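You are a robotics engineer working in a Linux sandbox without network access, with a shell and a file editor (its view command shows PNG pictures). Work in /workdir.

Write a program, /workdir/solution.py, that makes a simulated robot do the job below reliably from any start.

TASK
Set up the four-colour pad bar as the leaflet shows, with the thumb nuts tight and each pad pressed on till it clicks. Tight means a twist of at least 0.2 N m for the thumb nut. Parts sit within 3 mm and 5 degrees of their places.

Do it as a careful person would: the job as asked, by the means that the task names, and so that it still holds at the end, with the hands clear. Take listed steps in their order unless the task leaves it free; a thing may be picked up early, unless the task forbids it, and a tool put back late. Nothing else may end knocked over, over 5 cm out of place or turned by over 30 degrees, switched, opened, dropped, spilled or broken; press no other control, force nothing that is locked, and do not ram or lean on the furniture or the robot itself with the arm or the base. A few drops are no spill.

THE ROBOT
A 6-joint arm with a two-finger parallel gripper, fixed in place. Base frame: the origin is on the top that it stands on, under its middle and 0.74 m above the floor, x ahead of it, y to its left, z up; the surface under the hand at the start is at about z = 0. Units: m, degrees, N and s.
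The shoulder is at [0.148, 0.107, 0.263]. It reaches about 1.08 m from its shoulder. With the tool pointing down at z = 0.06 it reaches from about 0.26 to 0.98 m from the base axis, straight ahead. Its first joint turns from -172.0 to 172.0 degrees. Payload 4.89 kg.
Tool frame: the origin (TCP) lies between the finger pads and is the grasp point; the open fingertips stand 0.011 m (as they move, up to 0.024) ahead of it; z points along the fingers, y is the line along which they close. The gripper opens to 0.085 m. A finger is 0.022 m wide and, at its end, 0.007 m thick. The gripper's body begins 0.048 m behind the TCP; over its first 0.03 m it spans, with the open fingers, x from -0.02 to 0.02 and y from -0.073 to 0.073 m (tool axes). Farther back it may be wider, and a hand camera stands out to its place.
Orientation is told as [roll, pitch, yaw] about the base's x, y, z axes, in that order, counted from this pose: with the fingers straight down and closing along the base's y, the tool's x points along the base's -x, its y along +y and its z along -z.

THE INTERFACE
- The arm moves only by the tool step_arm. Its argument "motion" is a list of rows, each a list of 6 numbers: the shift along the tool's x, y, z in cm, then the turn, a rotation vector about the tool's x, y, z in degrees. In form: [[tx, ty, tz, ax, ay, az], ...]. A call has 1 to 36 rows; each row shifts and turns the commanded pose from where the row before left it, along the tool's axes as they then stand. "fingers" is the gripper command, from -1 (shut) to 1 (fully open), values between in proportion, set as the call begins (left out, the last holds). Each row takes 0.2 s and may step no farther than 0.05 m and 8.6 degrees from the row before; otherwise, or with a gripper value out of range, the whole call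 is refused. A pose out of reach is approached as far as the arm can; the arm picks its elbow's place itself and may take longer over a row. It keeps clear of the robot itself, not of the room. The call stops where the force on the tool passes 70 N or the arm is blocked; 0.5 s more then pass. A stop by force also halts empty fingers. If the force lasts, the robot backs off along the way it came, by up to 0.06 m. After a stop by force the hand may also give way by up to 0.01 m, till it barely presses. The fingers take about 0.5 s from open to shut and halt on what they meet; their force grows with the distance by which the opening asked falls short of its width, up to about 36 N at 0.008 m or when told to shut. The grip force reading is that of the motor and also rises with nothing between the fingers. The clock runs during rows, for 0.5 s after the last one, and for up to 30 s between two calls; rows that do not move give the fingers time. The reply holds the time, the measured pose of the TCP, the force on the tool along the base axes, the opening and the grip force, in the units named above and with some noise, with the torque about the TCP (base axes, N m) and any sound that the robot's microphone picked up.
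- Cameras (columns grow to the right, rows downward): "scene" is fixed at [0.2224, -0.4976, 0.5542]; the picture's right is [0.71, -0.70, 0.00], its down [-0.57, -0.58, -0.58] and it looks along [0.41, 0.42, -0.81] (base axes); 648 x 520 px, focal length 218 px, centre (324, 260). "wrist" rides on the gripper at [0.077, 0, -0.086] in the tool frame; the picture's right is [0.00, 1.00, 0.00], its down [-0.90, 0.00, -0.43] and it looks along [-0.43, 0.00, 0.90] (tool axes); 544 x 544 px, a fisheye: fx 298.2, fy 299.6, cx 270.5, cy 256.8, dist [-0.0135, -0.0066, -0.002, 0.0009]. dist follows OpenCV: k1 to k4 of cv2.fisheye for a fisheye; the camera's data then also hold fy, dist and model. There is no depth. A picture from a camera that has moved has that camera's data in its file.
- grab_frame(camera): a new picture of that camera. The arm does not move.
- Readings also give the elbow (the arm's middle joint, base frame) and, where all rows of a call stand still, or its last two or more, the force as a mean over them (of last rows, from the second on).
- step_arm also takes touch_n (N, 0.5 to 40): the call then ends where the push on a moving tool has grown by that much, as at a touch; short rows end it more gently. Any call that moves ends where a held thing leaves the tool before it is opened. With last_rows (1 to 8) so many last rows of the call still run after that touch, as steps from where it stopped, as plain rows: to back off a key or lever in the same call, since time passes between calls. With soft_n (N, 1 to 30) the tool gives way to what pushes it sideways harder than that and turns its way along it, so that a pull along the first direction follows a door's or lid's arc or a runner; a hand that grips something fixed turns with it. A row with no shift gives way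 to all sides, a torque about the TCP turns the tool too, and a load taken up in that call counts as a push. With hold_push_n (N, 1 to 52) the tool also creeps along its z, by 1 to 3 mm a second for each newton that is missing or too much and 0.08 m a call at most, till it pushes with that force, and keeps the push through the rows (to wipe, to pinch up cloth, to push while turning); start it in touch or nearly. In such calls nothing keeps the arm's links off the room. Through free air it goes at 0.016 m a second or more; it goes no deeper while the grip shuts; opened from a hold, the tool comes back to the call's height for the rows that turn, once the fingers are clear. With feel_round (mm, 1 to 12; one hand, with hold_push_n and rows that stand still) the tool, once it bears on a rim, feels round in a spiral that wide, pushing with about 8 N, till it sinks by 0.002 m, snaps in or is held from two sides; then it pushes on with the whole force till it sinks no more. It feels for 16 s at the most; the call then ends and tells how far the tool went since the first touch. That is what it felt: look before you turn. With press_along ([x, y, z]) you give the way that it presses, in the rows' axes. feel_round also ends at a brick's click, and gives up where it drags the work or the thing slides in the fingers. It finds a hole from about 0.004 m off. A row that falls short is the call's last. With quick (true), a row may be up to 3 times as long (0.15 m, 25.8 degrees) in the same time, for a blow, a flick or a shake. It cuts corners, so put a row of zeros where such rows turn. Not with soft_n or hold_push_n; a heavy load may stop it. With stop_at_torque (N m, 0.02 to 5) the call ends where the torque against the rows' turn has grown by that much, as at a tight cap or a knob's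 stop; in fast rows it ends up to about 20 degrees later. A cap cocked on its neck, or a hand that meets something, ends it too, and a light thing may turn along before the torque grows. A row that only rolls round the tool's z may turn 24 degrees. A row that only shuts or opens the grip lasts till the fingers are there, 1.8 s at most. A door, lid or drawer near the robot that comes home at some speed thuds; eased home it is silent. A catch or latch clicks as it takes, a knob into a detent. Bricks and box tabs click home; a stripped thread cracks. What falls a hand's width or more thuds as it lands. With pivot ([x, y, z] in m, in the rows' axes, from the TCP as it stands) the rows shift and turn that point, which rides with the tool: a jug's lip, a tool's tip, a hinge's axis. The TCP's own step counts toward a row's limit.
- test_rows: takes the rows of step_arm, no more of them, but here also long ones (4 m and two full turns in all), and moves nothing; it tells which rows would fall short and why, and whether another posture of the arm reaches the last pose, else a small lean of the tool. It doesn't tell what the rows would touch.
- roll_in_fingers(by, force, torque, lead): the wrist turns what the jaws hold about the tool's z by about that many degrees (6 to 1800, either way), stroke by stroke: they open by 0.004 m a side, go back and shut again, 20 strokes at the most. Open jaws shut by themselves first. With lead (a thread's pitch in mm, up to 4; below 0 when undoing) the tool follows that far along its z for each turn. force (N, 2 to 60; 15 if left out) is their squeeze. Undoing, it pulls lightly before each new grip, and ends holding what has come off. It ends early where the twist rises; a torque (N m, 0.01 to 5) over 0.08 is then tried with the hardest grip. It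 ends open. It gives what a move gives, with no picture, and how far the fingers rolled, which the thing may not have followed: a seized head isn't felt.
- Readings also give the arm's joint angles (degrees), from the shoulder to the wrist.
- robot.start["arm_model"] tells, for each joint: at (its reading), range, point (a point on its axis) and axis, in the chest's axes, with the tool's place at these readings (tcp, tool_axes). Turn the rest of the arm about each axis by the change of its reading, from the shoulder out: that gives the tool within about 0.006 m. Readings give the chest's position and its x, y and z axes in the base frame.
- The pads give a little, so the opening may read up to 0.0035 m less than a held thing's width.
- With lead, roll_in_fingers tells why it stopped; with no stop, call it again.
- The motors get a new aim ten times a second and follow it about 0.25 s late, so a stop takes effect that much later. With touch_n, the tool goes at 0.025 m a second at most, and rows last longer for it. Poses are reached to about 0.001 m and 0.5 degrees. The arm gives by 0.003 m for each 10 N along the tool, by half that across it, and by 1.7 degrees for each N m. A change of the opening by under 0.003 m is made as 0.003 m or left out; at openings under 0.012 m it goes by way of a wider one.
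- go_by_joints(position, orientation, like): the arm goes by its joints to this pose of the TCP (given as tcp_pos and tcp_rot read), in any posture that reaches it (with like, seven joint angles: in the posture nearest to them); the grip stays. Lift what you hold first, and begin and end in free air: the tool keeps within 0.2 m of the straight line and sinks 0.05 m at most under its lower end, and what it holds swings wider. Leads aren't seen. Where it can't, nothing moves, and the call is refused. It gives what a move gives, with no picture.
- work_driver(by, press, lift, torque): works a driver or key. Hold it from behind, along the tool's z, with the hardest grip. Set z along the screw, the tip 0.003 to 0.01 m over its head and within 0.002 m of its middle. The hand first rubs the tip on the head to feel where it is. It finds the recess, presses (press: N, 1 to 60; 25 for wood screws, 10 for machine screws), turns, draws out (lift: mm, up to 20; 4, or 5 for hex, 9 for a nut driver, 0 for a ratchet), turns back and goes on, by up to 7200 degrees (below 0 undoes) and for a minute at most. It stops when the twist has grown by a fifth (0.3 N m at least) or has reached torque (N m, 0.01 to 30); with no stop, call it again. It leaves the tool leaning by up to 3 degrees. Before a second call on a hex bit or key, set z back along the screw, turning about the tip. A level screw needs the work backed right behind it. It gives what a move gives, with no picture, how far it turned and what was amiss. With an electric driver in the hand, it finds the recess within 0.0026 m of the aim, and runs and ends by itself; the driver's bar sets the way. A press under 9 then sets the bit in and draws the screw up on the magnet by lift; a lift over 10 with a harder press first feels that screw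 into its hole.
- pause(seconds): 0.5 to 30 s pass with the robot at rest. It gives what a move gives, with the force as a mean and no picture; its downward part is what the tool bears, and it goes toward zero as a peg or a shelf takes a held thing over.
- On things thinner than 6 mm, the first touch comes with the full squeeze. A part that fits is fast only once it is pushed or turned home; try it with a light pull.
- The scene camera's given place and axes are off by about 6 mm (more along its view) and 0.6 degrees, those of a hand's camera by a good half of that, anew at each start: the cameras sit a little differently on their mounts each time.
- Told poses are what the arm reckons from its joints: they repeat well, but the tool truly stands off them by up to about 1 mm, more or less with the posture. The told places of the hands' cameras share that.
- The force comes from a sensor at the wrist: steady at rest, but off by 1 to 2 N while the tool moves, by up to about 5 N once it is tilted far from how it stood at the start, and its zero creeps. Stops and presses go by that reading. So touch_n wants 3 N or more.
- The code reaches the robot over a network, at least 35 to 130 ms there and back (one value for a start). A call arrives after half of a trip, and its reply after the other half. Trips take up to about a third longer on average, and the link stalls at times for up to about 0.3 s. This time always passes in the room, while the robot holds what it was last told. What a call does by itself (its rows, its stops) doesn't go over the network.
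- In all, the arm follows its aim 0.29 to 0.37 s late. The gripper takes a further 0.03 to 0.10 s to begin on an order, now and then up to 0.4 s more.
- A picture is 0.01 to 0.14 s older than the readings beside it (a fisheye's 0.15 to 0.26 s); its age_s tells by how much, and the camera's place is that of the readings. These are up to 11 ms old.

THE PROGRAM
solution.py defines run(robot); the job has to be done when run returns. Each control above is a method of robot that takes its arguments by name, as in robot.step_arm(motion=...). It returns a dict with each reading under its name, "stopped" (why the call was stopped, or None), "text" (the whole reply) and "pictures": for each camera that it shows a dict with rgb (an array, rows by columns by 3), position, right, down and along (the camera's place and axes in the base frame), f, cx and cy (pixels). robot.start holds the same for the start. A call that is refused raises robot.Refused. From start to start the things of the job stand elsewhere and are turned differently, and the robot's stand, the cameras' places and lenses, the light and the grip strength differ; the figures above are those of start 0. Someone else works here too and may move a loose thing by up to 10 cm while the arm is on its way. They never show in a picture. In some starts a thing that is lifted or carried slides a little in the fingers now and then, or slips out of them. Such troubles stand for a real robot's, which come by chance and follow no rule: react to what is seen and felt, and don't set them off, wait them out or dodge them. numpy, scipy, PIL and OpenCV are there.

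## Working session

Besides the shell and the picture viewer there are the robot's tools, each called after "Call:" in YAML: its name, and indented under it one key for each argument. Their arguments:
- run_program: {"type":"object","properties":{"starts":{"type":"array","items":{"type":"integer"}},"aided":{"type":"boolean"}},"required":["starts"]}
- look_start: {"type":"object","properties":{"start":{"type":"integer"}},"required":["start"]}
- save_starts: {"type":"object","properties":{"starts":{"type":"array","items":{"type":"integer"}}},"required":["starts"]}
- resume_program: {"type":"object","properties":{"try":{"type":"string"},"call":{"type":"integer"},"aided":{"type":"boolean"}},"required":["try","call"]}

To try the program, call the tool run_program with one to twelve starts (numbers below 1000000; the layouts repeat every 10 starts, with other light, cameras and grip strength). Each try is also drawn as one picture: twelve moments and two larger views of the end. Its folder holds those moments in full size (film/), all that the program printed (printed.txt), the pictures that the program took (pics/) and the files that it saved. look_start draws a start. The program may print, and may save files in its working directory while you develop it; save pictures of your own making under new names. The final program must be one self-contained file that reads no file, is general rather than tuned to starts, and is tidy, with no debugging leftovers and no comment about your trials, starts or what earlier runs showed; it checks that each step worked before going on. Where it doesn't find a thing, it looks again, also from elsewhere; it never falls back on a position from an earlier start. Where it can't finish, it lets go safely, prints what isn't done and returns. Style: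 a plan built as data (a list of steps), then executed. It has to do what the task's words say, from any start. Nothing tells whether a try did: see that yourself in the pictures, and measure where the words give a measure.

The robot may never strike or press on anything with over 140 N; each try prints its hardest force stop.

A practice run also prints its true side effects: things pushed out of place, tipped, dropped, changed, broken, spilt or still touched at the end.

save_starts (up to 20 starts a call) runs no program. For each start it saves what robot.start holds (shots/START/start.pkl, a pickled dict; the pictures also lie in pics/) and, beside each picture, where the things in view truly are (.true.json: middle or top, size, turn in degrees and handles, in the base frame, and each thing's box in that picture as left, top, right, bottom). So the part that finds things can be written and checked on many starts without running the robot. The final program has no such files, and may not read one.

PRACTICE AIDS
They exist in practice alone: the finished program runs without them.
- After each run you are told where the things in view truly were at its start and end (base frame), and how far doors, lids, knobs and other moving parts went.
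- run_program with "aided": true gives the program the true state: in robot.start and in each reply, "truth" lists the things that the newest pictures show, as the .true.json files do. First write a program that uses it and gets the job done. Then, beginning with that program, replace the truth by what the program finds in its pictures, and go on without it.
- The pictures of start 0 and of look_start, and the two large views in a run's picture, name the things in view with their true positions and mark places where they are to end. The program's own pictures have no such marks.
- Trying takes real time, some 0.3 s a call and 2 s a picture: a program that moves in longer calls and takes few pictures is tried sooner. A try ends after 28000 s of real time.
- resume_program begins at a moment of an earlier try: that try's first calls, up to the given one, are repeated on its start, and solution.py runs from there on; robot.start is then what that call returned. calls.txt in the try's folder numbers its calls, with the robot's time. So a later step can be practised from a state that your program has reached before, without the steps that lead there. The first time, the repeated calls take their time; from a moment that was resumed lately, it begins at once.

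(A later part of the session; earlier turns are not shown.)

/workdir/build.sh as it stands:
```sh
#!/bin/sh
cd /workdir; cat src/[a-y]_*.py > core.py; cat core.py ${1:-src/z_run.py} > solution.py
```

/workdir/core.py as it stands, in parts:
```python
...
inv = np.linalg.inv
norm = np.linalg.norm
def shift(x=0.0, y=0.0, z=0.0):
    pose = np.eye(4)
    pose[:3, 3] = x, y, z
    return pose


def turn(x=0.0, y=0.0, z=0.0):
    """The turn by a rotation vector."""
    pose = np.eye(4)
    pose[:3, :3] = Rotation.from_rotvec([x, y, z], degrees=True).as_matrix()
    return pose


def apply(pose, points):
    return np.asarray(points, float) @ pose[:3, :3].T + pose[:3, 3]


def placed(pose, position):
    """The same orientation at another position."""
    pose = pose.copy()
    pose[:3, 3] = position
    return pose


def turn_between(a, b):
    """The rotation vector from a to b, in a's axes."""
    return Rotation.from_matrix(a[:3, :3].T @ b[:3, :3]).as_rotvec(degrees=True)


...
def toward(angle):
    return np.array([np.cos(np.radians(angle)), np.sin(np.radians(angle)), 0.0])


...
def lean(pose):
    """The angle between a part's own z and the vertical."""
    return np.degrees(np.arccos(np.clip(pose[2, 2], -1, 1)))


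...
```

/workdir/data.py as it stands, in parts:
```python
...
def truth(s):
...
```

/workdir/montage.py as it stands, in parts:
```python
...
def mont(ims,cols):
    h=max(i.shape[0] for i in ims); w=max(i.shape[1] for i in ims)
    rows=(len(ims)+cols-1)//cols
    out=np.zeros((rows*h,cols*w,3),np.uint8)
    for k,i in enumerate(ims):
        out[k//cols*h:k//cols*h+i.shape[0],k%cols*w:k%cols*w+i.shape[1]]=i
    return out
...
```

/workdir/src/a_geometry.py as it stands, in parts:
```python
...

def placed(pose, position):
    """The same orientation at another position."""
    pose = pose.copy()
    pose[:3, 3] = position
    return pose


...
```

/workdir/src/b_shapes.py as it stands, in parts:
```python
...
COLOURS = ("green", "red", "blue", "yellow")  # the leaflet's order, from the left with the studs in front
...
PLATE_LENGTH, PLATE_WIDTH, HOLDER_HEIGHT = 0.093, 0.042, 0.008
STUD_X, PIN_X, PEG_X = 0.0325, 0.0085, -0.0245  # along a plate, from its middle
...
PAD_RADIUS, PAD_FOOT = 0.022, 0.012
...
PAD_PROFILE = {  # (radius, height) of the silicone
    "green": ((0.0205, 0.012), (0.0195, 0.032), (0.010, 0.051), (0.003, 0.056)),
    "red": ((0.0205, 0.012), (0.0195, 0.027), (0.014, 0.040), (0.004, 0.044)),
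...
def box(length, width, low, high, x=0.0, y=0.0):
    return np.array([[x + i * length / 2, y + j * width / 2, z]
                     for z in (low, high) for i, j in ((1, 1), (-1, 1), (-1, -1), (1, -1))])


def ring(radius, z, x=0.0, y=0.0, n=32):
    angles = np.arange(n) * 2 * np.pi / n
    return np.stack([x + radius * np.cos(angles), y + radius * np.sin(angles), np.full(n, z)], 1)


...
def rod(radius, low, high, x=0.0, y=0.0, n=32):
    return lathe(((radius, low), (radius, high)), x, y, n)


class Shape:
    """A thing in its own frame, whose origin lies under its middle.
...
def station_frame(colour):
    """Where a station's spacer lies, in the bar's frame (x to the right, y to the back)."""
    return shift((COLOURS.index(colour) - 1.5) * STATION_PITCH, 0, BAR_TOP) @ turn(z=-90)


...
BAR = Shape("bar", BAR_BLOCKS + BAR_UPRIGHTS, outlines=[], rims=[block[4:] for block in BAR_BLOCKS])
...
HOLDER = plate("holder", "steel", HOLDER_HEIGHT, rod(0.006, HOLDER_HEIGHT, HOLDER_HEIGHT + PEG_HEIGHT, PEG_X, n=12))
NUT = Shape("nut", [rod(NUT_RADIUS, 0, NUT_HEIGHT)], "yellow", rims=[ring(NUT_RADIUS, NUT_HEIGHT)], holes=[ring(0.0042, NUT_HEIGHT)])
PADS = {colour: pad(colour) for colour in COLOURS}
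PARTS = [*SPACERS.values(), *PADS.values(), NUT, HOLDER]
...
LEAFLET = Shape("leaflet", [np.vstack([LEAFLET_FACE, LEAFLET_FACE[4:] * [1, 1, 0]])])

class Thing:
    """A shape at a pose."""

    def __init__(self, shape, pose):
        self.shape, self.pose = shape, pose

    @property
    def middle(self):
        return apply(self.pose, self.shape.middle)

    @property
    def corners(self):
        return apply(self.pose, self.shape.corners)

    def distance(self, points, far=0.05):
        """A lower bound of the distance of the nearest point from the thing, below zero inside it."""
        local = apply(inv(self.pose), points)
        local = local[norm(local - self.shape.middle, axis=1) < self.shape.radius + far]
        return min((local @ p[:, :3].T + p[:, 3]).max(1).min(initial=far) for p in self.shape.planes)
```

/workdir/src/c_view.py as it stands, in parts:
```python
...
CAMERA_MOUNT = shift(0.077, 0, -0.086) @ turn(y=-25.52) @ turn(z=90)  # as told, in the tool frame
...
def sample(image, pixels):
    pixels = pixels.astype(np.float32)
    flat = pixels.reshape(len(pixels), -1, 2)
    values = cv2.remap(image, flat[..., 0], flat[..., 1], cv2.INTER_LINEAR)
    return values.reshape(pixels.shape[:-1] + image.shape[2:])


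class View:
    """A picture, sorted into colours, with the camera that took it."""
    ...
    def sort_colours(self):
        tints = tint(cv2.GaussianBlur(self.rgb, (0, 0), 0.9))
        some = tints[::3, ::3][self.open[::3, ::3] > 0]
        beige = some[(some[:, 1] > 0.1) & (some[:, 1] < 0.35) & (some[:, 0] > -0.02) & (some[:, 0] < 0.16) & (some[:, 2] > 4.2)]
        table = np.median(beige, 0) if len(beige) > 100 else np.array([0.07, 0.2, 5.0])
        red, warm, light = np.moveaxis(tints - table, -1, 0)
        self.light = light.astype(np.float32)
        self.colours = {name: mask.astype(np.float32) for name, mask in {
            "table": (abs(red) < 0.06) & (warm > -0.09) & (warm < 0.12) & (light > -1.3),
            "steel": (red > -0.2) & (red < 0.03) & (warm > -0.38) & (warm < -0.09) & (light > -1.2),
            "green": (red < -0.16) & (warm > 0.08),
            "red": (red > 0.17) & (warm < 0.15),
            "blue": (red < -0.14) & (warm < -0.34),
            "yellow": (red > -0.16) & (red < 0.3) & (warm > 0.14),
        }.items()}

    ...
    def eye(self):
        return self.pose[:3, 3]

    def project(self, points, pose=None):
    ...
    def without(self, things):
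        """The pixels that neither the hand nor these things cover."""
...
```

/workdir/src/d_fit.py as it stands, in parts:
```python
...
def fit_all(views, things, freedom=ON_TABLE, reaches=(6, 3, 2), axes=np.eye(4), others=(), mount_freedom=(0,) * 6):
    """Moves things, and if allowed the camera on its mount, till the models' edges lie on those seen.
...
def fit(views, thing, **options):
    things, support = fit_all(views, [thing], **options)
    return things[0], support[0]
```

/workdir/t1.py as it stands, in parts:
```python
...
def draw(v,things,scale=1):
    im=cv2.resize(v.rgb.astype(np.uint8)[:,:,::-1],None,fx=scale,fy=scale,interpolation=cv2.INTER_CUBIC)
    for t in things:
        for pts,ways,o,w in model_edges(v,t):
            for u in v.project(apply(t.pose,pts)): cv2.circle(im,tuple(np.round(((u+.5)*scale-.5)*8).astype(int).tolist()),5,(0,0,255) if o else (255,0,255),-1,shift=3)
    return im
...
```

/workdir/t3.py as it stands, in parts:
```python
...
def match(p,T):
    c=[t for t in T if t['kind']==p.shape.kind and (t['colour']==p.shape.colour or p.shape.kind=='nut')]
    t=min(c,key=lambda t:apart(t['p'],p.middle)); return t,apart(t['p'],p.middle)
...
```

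```bash
cd /workdir && python3 - <<'E'
p='src/b_shapes.py'; s=open(p).read()
a=s.index('    "green": ((0.0205'); b=s.index('}\n\n\ndef box')
s=s[:a]+'''    "green": ((0.0213, 0.012), (0.0198, 0.031), (0.0098, 0.0505), (0.0025, 0.056)),
    "red": ((0.0213, 0.012), (0.0198, 0.026), (0.0143, 0.040), (0.003, 0.044)),
    "blue": ((0.0213, 0.012), (0.0198, 0.029), (0.012, 0.046), (0.003, 0.052)),
    "yellow": ((0.0213, 0.012), (0.0198, 0.027), (0.0138, 0.042), (0.003, 0.048)),
'''+s[b:]
s=s.replace('''

class Thing:''','''PEDESTAL = Shape("pedestal", [box(0.42, 0.34, 0, 0.07, -0.1, -0.04), rod(0.085, 0, 0.35, 0.06, n=12)])


class Thing:''')
open(p,'w').write(s)
E
cat > src/e_find.py <<'E'

# ---------------------------------------------------------------- finding things in pictures

LYING_LEAN, LYING_AXIS = 97.0, 0.0233  # a pad on its side: its lean and the height of its foot's middle


def grid(middle, half, cell, z=0.0):
    steps = np.arange(-half, half, cell)
    return np.stack([*np.meshgrid(middle[0] + steps, middle[1] + steps), np.full((len(steps),) * 2, z)], -1)


def stencil(length, width, angle, cell, border):
    """Weights that reward a filled rectangle (a disc, if there is no length) in empty surroundings."""
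    half = int((np.hypot(length, width) / 2 + border) / cell) + 2
    x, y = np.meshgrid(*[np.arange(-half, half + 1) * cell] * 2)
    c, s, _ = toward(angle)
    outside = np.maximum(abs(c * x + s * y) - length / 2, abs(c * y - s * x) - width / 2) if length else np.hypot(x, y) - width / 2
    inner, outer = outside < 0, (outside > border / 3) & (outside < border)
    return (inner / inner.sum() - outer / outer.sum()).astype(np.float32)


def best_places(evidence, places, length, width, border, least, most):
    """The poses at which a stencil fits the evidence best."""
    cell = places[0, 1, 0] - places[0, 0, 0]
    if evidence.sum() * cell ** 2 < 0.3 * width * max(length, width):
        return []
    angles = np.arange(0, 180, min(10, 1.5 / length)) if length else [0]
    scores = np.array([cv2.filter2D(evidence, -1, stencil(length, width, a, cell, border)) for a in angles])
    best, poses = scores.max(0), []
    while len(poses) < most and best.max() > least:
        row, column = np.unravel_index(best.argmax(), best.shape)
        poses.append(shift(*places[row, column, :2]) @ turn(z=angles[scores[:, row, column].argmax()]))
        cv2.circle(best, (int(column), int(row)), int(0.9 * width / cell), 0, -1)
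    return poses


def darkness(view, points, around):
    """How much darker the picture is at some points than at others."""
    spots, ground = (sample(view.light, view.project(p)) for p in (points, around))
    return np.median(ground) - spots.mean()


def hole_contrast(view, thing):
    """How dark a thing's holes are against the face around them."""
    values = []
    for hole in thing.shape.holes:
        middle = hole.mean(0)
        inside, around = (apply(thing.pose, middle + k * (hole - middle)) for k in (0.5, 1.9))
        values.append(darkness(view, inside, around))
    return np.mean(values)


def in_sight(view, thing, free):
    """The share of a thing, with a margin around it, that a picture shows."""
    reach = thing.corners - thing.middle
    return sample(free, view.project(thing.corners + 0.005 * reach / norm(reach, axis=1, keepdims=True))).mean()


def coloured_part(view, thing, grow=0):
    """The pixels that should have a thing's own colour."""
    shape = thing.shape
    mask = view.mask(apply(thing.pose, shape.body[4:] if shape.kind == "holder" else shape.body), grow)
    if shape.kind == "pad" and apply(inv(thing.pose), view.eye)[2] < PAD_FOOT:
        mask &= 1 - view.mask(apply(thing.pose, shape.solids[1]), -grow)
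    return mask


def likeness(view, thing, free):
    """How well a picture bears a thing out, up to 1: its colour should fill its outline and end there."""
    colour = view.colours[thing.shape.colour]
    inside = (coloured_part(view, thing, -1) & free) > 0
    around = (view.mask(thing.corners, 5) > view.mask(thing.corners, 2)) & (free > 0)
    if inside.sum() < 20 or around.sum() < 20:
        return 0.0
    if thing.shape is NUT:  # brass glares white
        colour = np.maximum(colour, view.light > view.glare)
        return colour[inside].mean() - view.colours["yellow"][around].mean()
    return colour[inside].mean() - colour[around].mean()


def find_bar(view):
    """The bar as a single picture shows it, or None."""
    places = grid(view.eye + view.pose[:3, 2] * 0.4 * view.eye[2], 0.7, 0.004, 0.012)
    evidence = 0.5 + 0.5 * (view.colours["steel"] - view.colours["table"]) * view.open
    for pose in best_places(sample(evidence, view.project(places)), places, 0.37, 0.109, 0.03, 0.45, 3):
        bar, _ = fit([view], Thing(BAR, pose), reaches=(8, 4, 2))
        if in_sight(view, bar, view.open) > 0.6 and likeness(view, bar, view.open) > 0.55:
            return bar
    return None


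def facing_front(views, bar):
    """The bar turned so that its studs are in front, and how clearly they show there."""
    def marks(pose):
        feet = [(pose @ station_frame(colour), x) for colour in COLOURS for x in (STUD_X, PIN_X)]
        return np.mean([darkness(view, apply(frame, ring(0.002, 0.003, x)), apply(frame, ring(0.012, 0, x)))
                        for view in views for frame, x in feet])

    pose = max((bar.pose, bar.pose @ turn(z=180)), key=marks)
    return Thing(BAR, pose), marks(pose)


def find_leaflet(views, bar):
    """The leaflet on its stand behind the bar, or None."""
    foot = np.stack(np.meshgrid(np.linspace(-0.2, 0.2, 9), 0, (0.012, 0.03)), -1).reshape(-1, 3)
    sides = np.stack(np.meshgrid((-1, 1), 0, np.linspace(0.02, 0.2, 6)), -1).reshape(-1, 3)
    paper = apply(turn(x=-28), np.vstack([foot, sides * [0.2, 1, 1]]))
    beside = np.vstack([apply(turn(x=90), foot), apply(turn(x=-28), sides * [0.225, 1, 1])])
    turns = [turn(z=angle) for angle in range(-21, 22, 3)]
    poses = np.array([bar.pose @ shift(x, y) @ turned for x in np.arange(-0.3, 0.3, 0.015)
                      for y in np.arange(0.09, 0.3, 0.012) for turned in turns])
    score = np.zeros(len(poses))
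    for sign, points in ((1, paper), (-1, beside)):
        places = points @ poses[:, :3, :3].transpose(0, 2, 1) + poses[:, None, :3, 3]
        score += sign * np.mean([sample(view.colours["steel"] * view.open, view.project(places)).mean(1) for view in views], 0)
    return Thing(LEAFLET, poses[score.argmax()]) if score.max() > 0.2 else None


def lying(shape, middle, direction):
    """The pose of a pad that lies on its side with its tip in a direction."""
    pose = turn(z=direction) @ turn(y=LYING_LEAN)
    foot = middle - pose[:3, 2] * (shape.height + PAD_FOOT) * 0.45
    return placed(pose, [foot[0], foot[1], LYING_AXIS])


def pad_likeness(view, thing, free):
    """As likeness, and the foot should be of bare metal."""
    foot = (view.mask(apply(thing.pose, thing.shape.solids[1]), -1) > coloured_part(view, thing, 1)) & (free > 0)
    on_table = view.colours["table"][foot].sum() / coloured_part(view, thing).sum()
    return likeness(view, thing, free) - 0.5 * on_table


def settle(view, shape, pose, free):
    """The best fit of a shape near a rough pose: which end of a plate has the holes, how a pad lies."""
    thing, _ = fit([view], Thing(shape, pose))
    if shape.is_plate:
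        ends = [thing, Thing(shape, thing.pose @ turn(z=180))]
        return fit([view], max(ends, key=lambda end: hole_contrast(view, end)), reaches=(3, 2))[0]
    if shape.kind == "pad":
        tries = [Thing(shape, lying(shape, pose[:3, 3], angle)) for angle in range(0, 360, 20)]
        tries.sort(key=lambda t: -pad_likeness(view, t, free))
        fits = [fit([view], t, freedom=(0.01, 0.01, 0, 0, 0, 30), reaches=(8, 4, 2))[0] for t in tries[:3]]
        return max([thing] + fits, key=lambda t: pad_likeness(view, t, free) + 0.02 * (t is thing))
    return thing


def sightings(view, shapes, known):
    """Whatever in a picture might be a loose part of these shapes, other than the known things."""
    free, seen = view.without(known), []
    middle = view.eye + view.pose[:3, 2] * 0.4 * view.eye[2]
    for shape in shapes:
        places = grid(middle, min(0.4, 1.2 * view.eye[2]), 0.002, shape.height * (0.55 if shape.kind == "pad" else 1))
        evidence = sample(view.colours[shape.colour] * free, view.project(places))
        size = (PLATE_LENGTH if shape.is_plate else 0, 0.04 if shape.kind == "pad" else shape.width)
        for pose in best_places(evidence, places, *size, 0.012, 0.45, 7 if shape in (HOLDER, NUT) else 3):
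            part = settle(view, shape, pose, free)
            holed = not shape.holes or hole_contrast(view, part) > 0.1
            if holed and in_sight(view, part, view.open) > 0.85 and likeness(view, part, free) > 0.8:
                seen.append(part)
                free &= view.without([part])
    return seen


def find_parts(views, shapes, known):
    """The loose parts that the pictures agree on, other than the known things."""
    frees = [view.without(known) for view in views]
    rated = []
    for part in [part for view in views for part in sightings(view, shapes, known)]:
        witnesses = [(view, free) for view, free in zip(views, frees) if in_sight(view, part, view.open) > 0.85]
        part, _ = fit([view for view, _ in witnesses], part, reaches=(4, 2))
        marks = [(pad_likeness if part.shape.kind == "pad" else likeness)(view, part, free) for view, free in witnesses]
        holes = np.mean([hole_contrast(view, part) for view, _ in witnesses]) if part.shape.is_plate else 0
        if np.median(marks) > 0.75:
            rated.append((np.mean(marks) + 0.3 * holes + 0.1 * part.shape.is_plate, part))
    parts = []
    for _, part in sorted(rated, key=lambda pair: -pair[0]):
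        if all(other.distance([part.middle]) > 0.005 for other in parts + known):
            parts.append(part)
    return parts
E
python3 - <<'E'
p='/workdir/src/c_view.py'; s=open(p).read()
s=s.replace('''        self.light = light.astype(np.float32)
''','''        self.light = light.astype(np.float32)
        self.glare = np.log(246) - table[2]
''')
open(p,'w').write(s)
E
./build.sh; cat > t4.py <<'E'
from t3 import *
from multiprocessing import Pool
cal=pickle.load(open('cal.pkl','rb')); B=pickle.load(open('bars2.pkl','rb'))
def work(s):
    cv2.setNumThreads(1)
    T=truth(s); t0=time.time()
    V=[View(L(s,f's{i}'),CAMERA_MOUNT) for i in range(6)]
    bb=[find_bar(v) for v in V]
    b,_=fit(V,Thing(BAR,B[s]),reaches=(6,3,2)); b,fr=facing_front(V,b); lf=find_leaflet(V,b)
    P=find_parts(V,PARTS,[b,lf]); t1=time.time()-t0
    bad=[]
    for p in P:
        t,d=match(p,T)
        if d>.01 or abs(lean(p.pose)-t['tilt'])>10: bad.append((p.shape.name,p.middle.round(2).tolist(),round(float(d),3),round(lean(p.pose))))
    miss=[t['colour']+t['kind'] for t in T if not any(match(p,T)[0] is t and match(p,T)[1]<.01 for p in P)]
    pl=[p for p in P if p.shape.is_plate]
    pl,sup=fit_all(V,pl,reaches=(6,4,2,2),mount_freedom=(.004,)*3+(.5,)*3); M=inv(V[0].tool)@V[0].pose
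    pickle.dump((b.pose,lf.pose,[(p.shape.name,p.pose) for p in P]),open(f'v/lay{s}.pkl','wb'))
    return f"{s} bars {sum(x is not None for x in bb)} front {fr:.2f} n {len(P)} t {t1:.0f} bad {bad[:4]} miss {miss} dM {(M[:3,3]-cal[s][0][:3,3])*1000} {turn_between(cal[s][0],M)}"
if __name__=='__main__':
    print(*Pool(2).map(work,STARTS),sep='\n')
E
time python3 t4.py
```

```text
0 bars 6 front 0.24 n 15 t 37 bad [] miss ['brassnut'] dM [ 0.46  0.23 -1.25] [-0.06  0.    0.03]
1 bars 6 front 0.45 n 15 t 40 bad [] miss ['greenpad'] dM [ 0.18  0.38 -1.73] [-0.04 -0.01 -0.05]
2 bars 6 front 0.54 n 16 t 34 bad [] miss [] dM [ 0.    0.6  -1.15] [-0.02 -0.06  0.03]
3 bars 6 front 0.28 n 16 t 40 bad [] miss [] dM [ 0.31  0.14 -1.69] [-0.04 -0.04  0.08]
4 bars 6 front -0.01 n 16 t 38 bad [] miss [] dM [-0.23  0.66 -1.74] [ 0.04 -0.06 -0.  ]
6 bars 6 front 0.48 n 15 t 37 bad [] miss ['brassnut'] dM [-0.82  0.72 -0.66] [ 0.09 -0.07  0.05]
7 bars 6 front 0.69 n 16 t 36 bad [] miss [] dM [-0.07  0.32 -1.87] [ 0.02  0.01 -0.04]
8 bars 6 front 0.39 n 16 t 39 bad [] miss [] dM [-1.54  0.27 -1.6 ] [ 0.21 -0.03  0.09]
9 bars 6 front 0.49 n 15 t 37 bad [] miss ['greenpad'] dM [ 0.41  0.31 -0.5 ] [-0.08 -0.04  0.06]
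15 bars 6 front 0.40 n 16 t 37 bad [] miss [] dM [-0.85  0.96 -1.09] [ 0.12 -0.1   0.03]
real	3m49.353s
user	6m14.236s
sys	0m0.767s
```

```bash
cd /workdir && cat > t5.py <<'E'
from t3 import *
B=pickle.load(open('bars2.pkl','rb')); by={s.name:s for s in PARTS}; ims=[]
for s in (0,6,1,9):
    b,lf,P=pickle.load(open(f'v/lay{s}.pkl','rb')); P=[Thing(by[n],p) for n,p in P]; T=truth(s)
    t=[t for t in T if not any(match(p,T)[0] is t for p in P)][0]
    sh=NUT if t['kind']=='nut' else PADS['green']
    for i in range(6):
        v=View(L(s,f's{i}'),CAMERA_MOUNT); free=v.without([Thing(BAR,b)])
        p=settle(v,sh,shift(*t['p'][:2]),free); u=np.clip((v.project(t['p'])*4).astype(int),0,2170)
        im=cv2.copyMakeBorder(draw(v,[p],4),130,130,130,130,0)[u[1]:u[1]+260,u[0]:u[0]+260].copy()
        cv2.putText(im,f'{in_sight(v,p,v.open):.2f} {likeness(v,p,free):.2f} {hole_contrast(v,p) if sh is NUT else pad_likeness(v,p,free):.2f} {lean(p.pose):.0f}',(2,14),0,.5,(255,0,255),2); ims.append(im)
cv2.imwrite('v/a.png',mont(ims,6))
E
python3 t5.py
```

```text
(no output)
```

View /workdir/v/a.png

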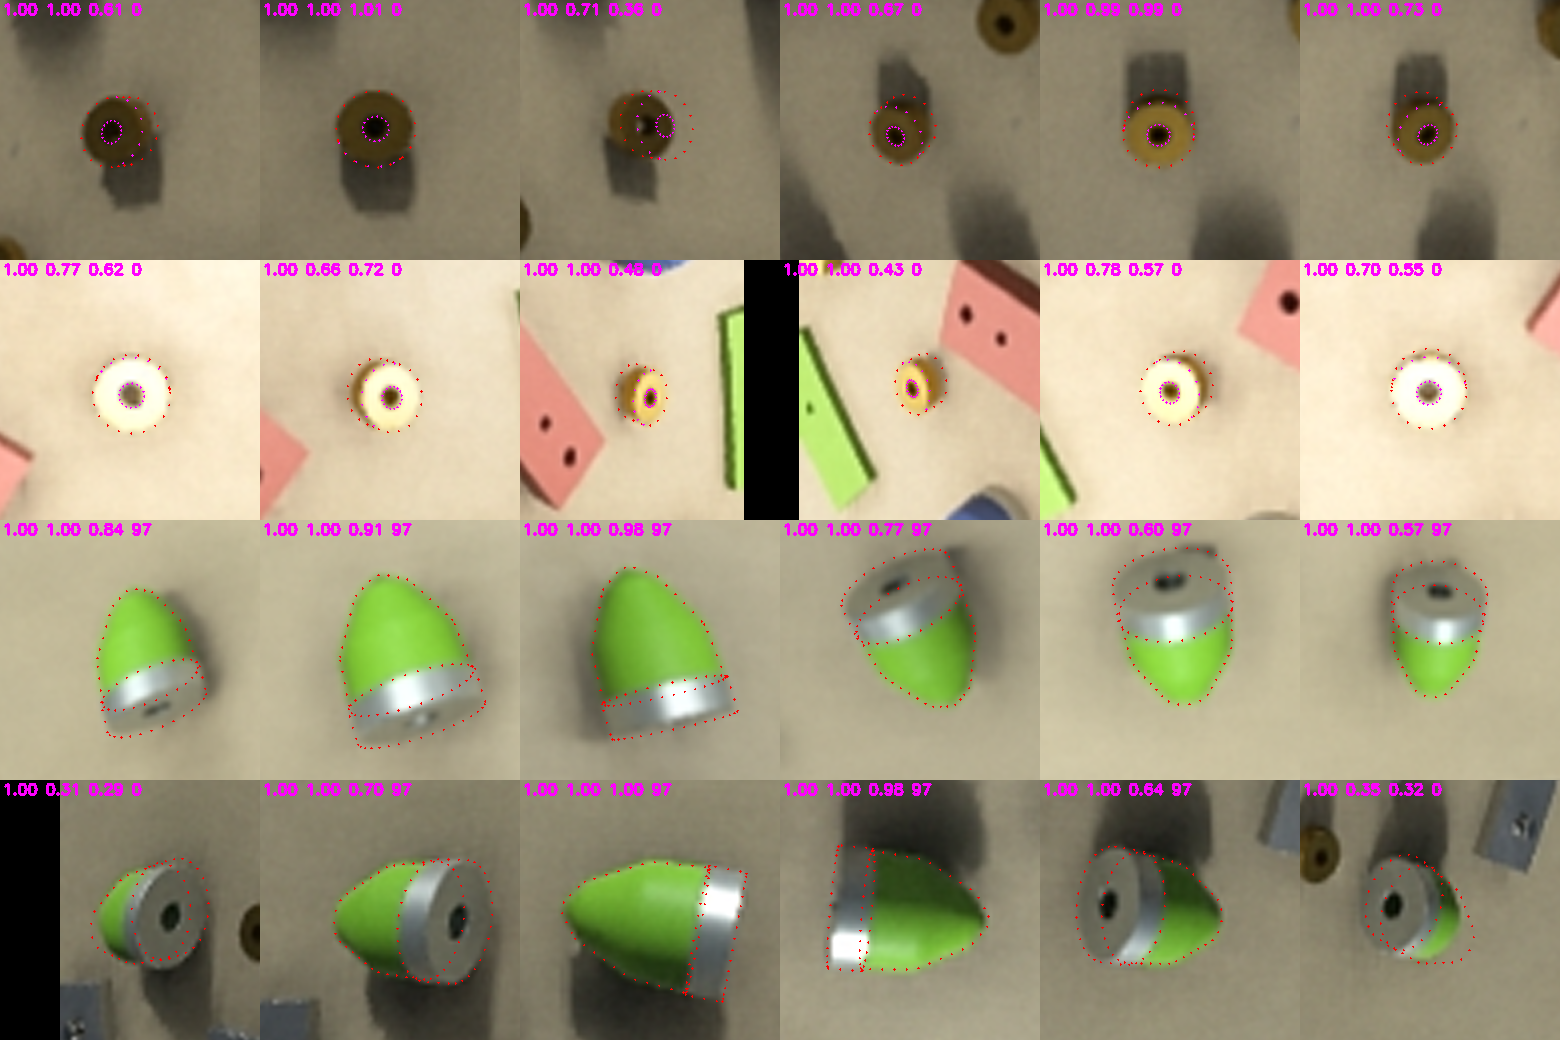

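```bash
cd /workdir && python3 - <<'E'
p='/workdir/src/c_view.py'; s=open(p).read()
s=s.replace('''        self.glare = np.log(246) - table[2]
''','')
s=s.replace('''        self.colours = {name''','''        yellow = (red > -0.16) & (red < 0.3) & (warm > 0.14)
        self.colours = {name''')
s=s.replace('''            "yellow": (red > -0.16) & (red < 0.3) & (warm > 0.14),
''','''            "yellow": yellow,
            "brass": yellow | (tints[..., 2] > np.log(250)) & (red < 0.01) & (light > 0.05),  # it glares white
''')
open(p,'w').write(s)
p='/workdir/src/b_shapes.py'; s=open(p).read()
s=s.replace('NUT_HEIGHT)], "yellow", rims','NUT_HEIGHT)], "brass", rims')
open(p,'w').write(s)
p='/workdir/src/e_find.py'; s=open(p).read()
s=s.replace('''    if thing.shape is NUT:  # brass glares white
        colour = np.maximum(colour, view.light > view.glare)
        return colour[inside].mean() - view.colours["yellow"][around].mean()
''','')
s=s.replace('''        mask &= 1 - view.mask(apply(thing.pose, shape.solids[1]), -grow)
''','''        mask &= 1 - view.mask(apply(thing.pose, shape.solids[1]), -grow)
    for hole in shape.holes:
        mask &= 1 - view.mask(apply(thing.pose, hole), -grow)
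''')
a=s.index('def pad_likeness'); b=s.index('def settle'); s=s[:a]+s[b:]
s=s.replace('(pad_likeness if part.shape.kind == "pad" else likeness)','likeness').replace('pad_likeness','likeness')
s=s.replace('''    thing, _ = fit([view], Thing(shape, pose))
''','''    thing, support = fit([view], Thing(shape, pose))
''')
s=s.replace('''reaches=(8, 4, 2))[0] for t in tries[:3]]
        return max([thing] + fits, key=lambda t: likeness(view, t, free) + 0.02 * (t is thing))''','''reaches=(8, 4, 2)) for t in tries[:3]]
        return max([(thing, support + 0.05)] + fits, key=lambda pair: likeness(view, pair[0], free) + 0.5 * pair[1])[0]''')
s=s.replace('''        tries = [Thing(shape, lying''','''        if support > 0.75 and likeness(view, thing, free) > 0.97:
            return thing
        tries = [Thing(shape, lying''')
s=s.replace('''        part, _ = fit([view for view, _ in witnesses], part, reaches=(4, 2))''','''        part, support = fit([view for view, _ in witnesses], part, reaches=(4, 2))''')
s=s.replace('np.mean(marks) + 0.3 * holes','np.mean(marks) + 0.5 * support + 0.3 * holes')
a=s.index('def facing_front'); b=s.index('def find_leaflet')
s=s[:a]+'''def facing_front(views, bar):
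    """The bar, turned and shifted so that its studs lie on the dark marks of their feet, and how dark those are."""
    feet = [(station_frame(colour), x) for colour in COLOURS for x in (STUD_X, PIN_X)]
    poses = np.array([bar.pose @ turn(z=end) @ shift(x, y) for end in (0, 180)
                      for x in np.arange(-0.03, 0.03, 0.002) for y in np.arange(-0.01, 0.01, 0.002)])
    marks = np.zeros(len(poses))
    for sign, radius in ((-1, 0.002), (1, 0.010)):
        points = np.vstack([apply(frame, ring(radius, 0.003, x, n=8)) for frame, x in feet])
        marks += sign * np.mean([sample(view.light, view.project(apply_each(poses, points))).mean(1) for view in views], 0)
    return Thing(BAR, poses[marks.argmax()]), marks.max()


'''+s[b:]
s=s.replace('places = points @ poses[:, :3, :3].transpose(0, 2, 1) + poses[:, None, :3, 3]','places = apply_each(poses, points)')
open(p,'w').write(s)
p='/workdir/src/a_geometry.py'; s=open(p).read()
s=s.replace('''def placed(''','''def apply_each(poses, points):
    return points @ poses[:, :3, :3].transpose(0, 2, 1) + poses[:, None, :3, 3]


def placed(''')
open(p,'w').write(s)
E
./build.sh; cat > t5.py <<'E'
from t3 import *
import cProfile,pstats
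B=pickle.load(open('bars2.pkl','rb'))
s=0;V=[View(L(s,f's{i}'),CAMERA_MOUNT) for i in range(6)]; b=Thing(BAR,B[s])
pr=cProfile.Profile(); pr.enable(); P=find_parts(V,PARTS,[b]); pr.disable()
print(len(P),[p.middle.round(3).tolist() for p in P if p.shape is NUT],[t['p'].tolist() for t in truth(s) if t['kind']=='nut'])
pstats.Stats(pr).sort_stats('cumtime').print_stats(16)
E
python3 t5.py | cut -c1-260 | grep -v '^$'
```

```text
16 [[0.421, -0.612, 0.006], [0.439, -0.556, 0.006], [0.519, -0.381, 0.006], [0.366, -0.541, 0.006]] [[0.363, -0.535, 0.007], [0.522, -0.386, 0.007], [0.418, -0.607, 0.007], [0.436, -0.551, 0.007]]
         5647379 function calls in 34.090 seconds
   Ordered by: cumulative time
   List reduced from 213 to 16 due to restriction <16>
   ncalls  tottime  percall  cumtime  percall filename:lineno(function)
        1    0.013    0.013   34.090   34.090 /workdir/core.py:596(find_parts)
        6    0.083    0.014   25.885    4.314 /workdir/core.py:579(sightings)
      409    0.012    0.000   13.225    0.032 /workdir/core.py:434(fit)
      409    0.789    0.002   13.213    0.032 /workdir/core.py:395(fit_all)
       60    0.081    0.001   12.582    0.210 /workdir/core.py:459(best_places)
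      570   11.511    0.020   11.511    0.020 {filter2D}
      166    0.009    0.000    9.729    0.059 /workdir/core.py:563(settle)
     1789    1.278    0.001    8.417    0.005 /workdir/core.py:358(match_edges)
     1036    1.198    0.001    4.687    0.005 /workdir/core.py:507(likeness)
    24986    2.266    0.000    4.079    0.000 /workdir/core.py:267(project)
     4214    0.083    0.000    2.611    0.001 /workdir/core.py:285(mask)
     1789    0.159    0.000    2.192    0.001 /workdir/core.py:320(model_edges)
     6632    0.373    0.000    2.040    0.000 /workdir/core.py:277(silhouette)
       21    0.001    0.000    1.629    0.078 {method 'sort' of 'list' objects}
      378    0.003    0.000    1.628    0.004 /workdir/core.py:573(<lambda>)
```

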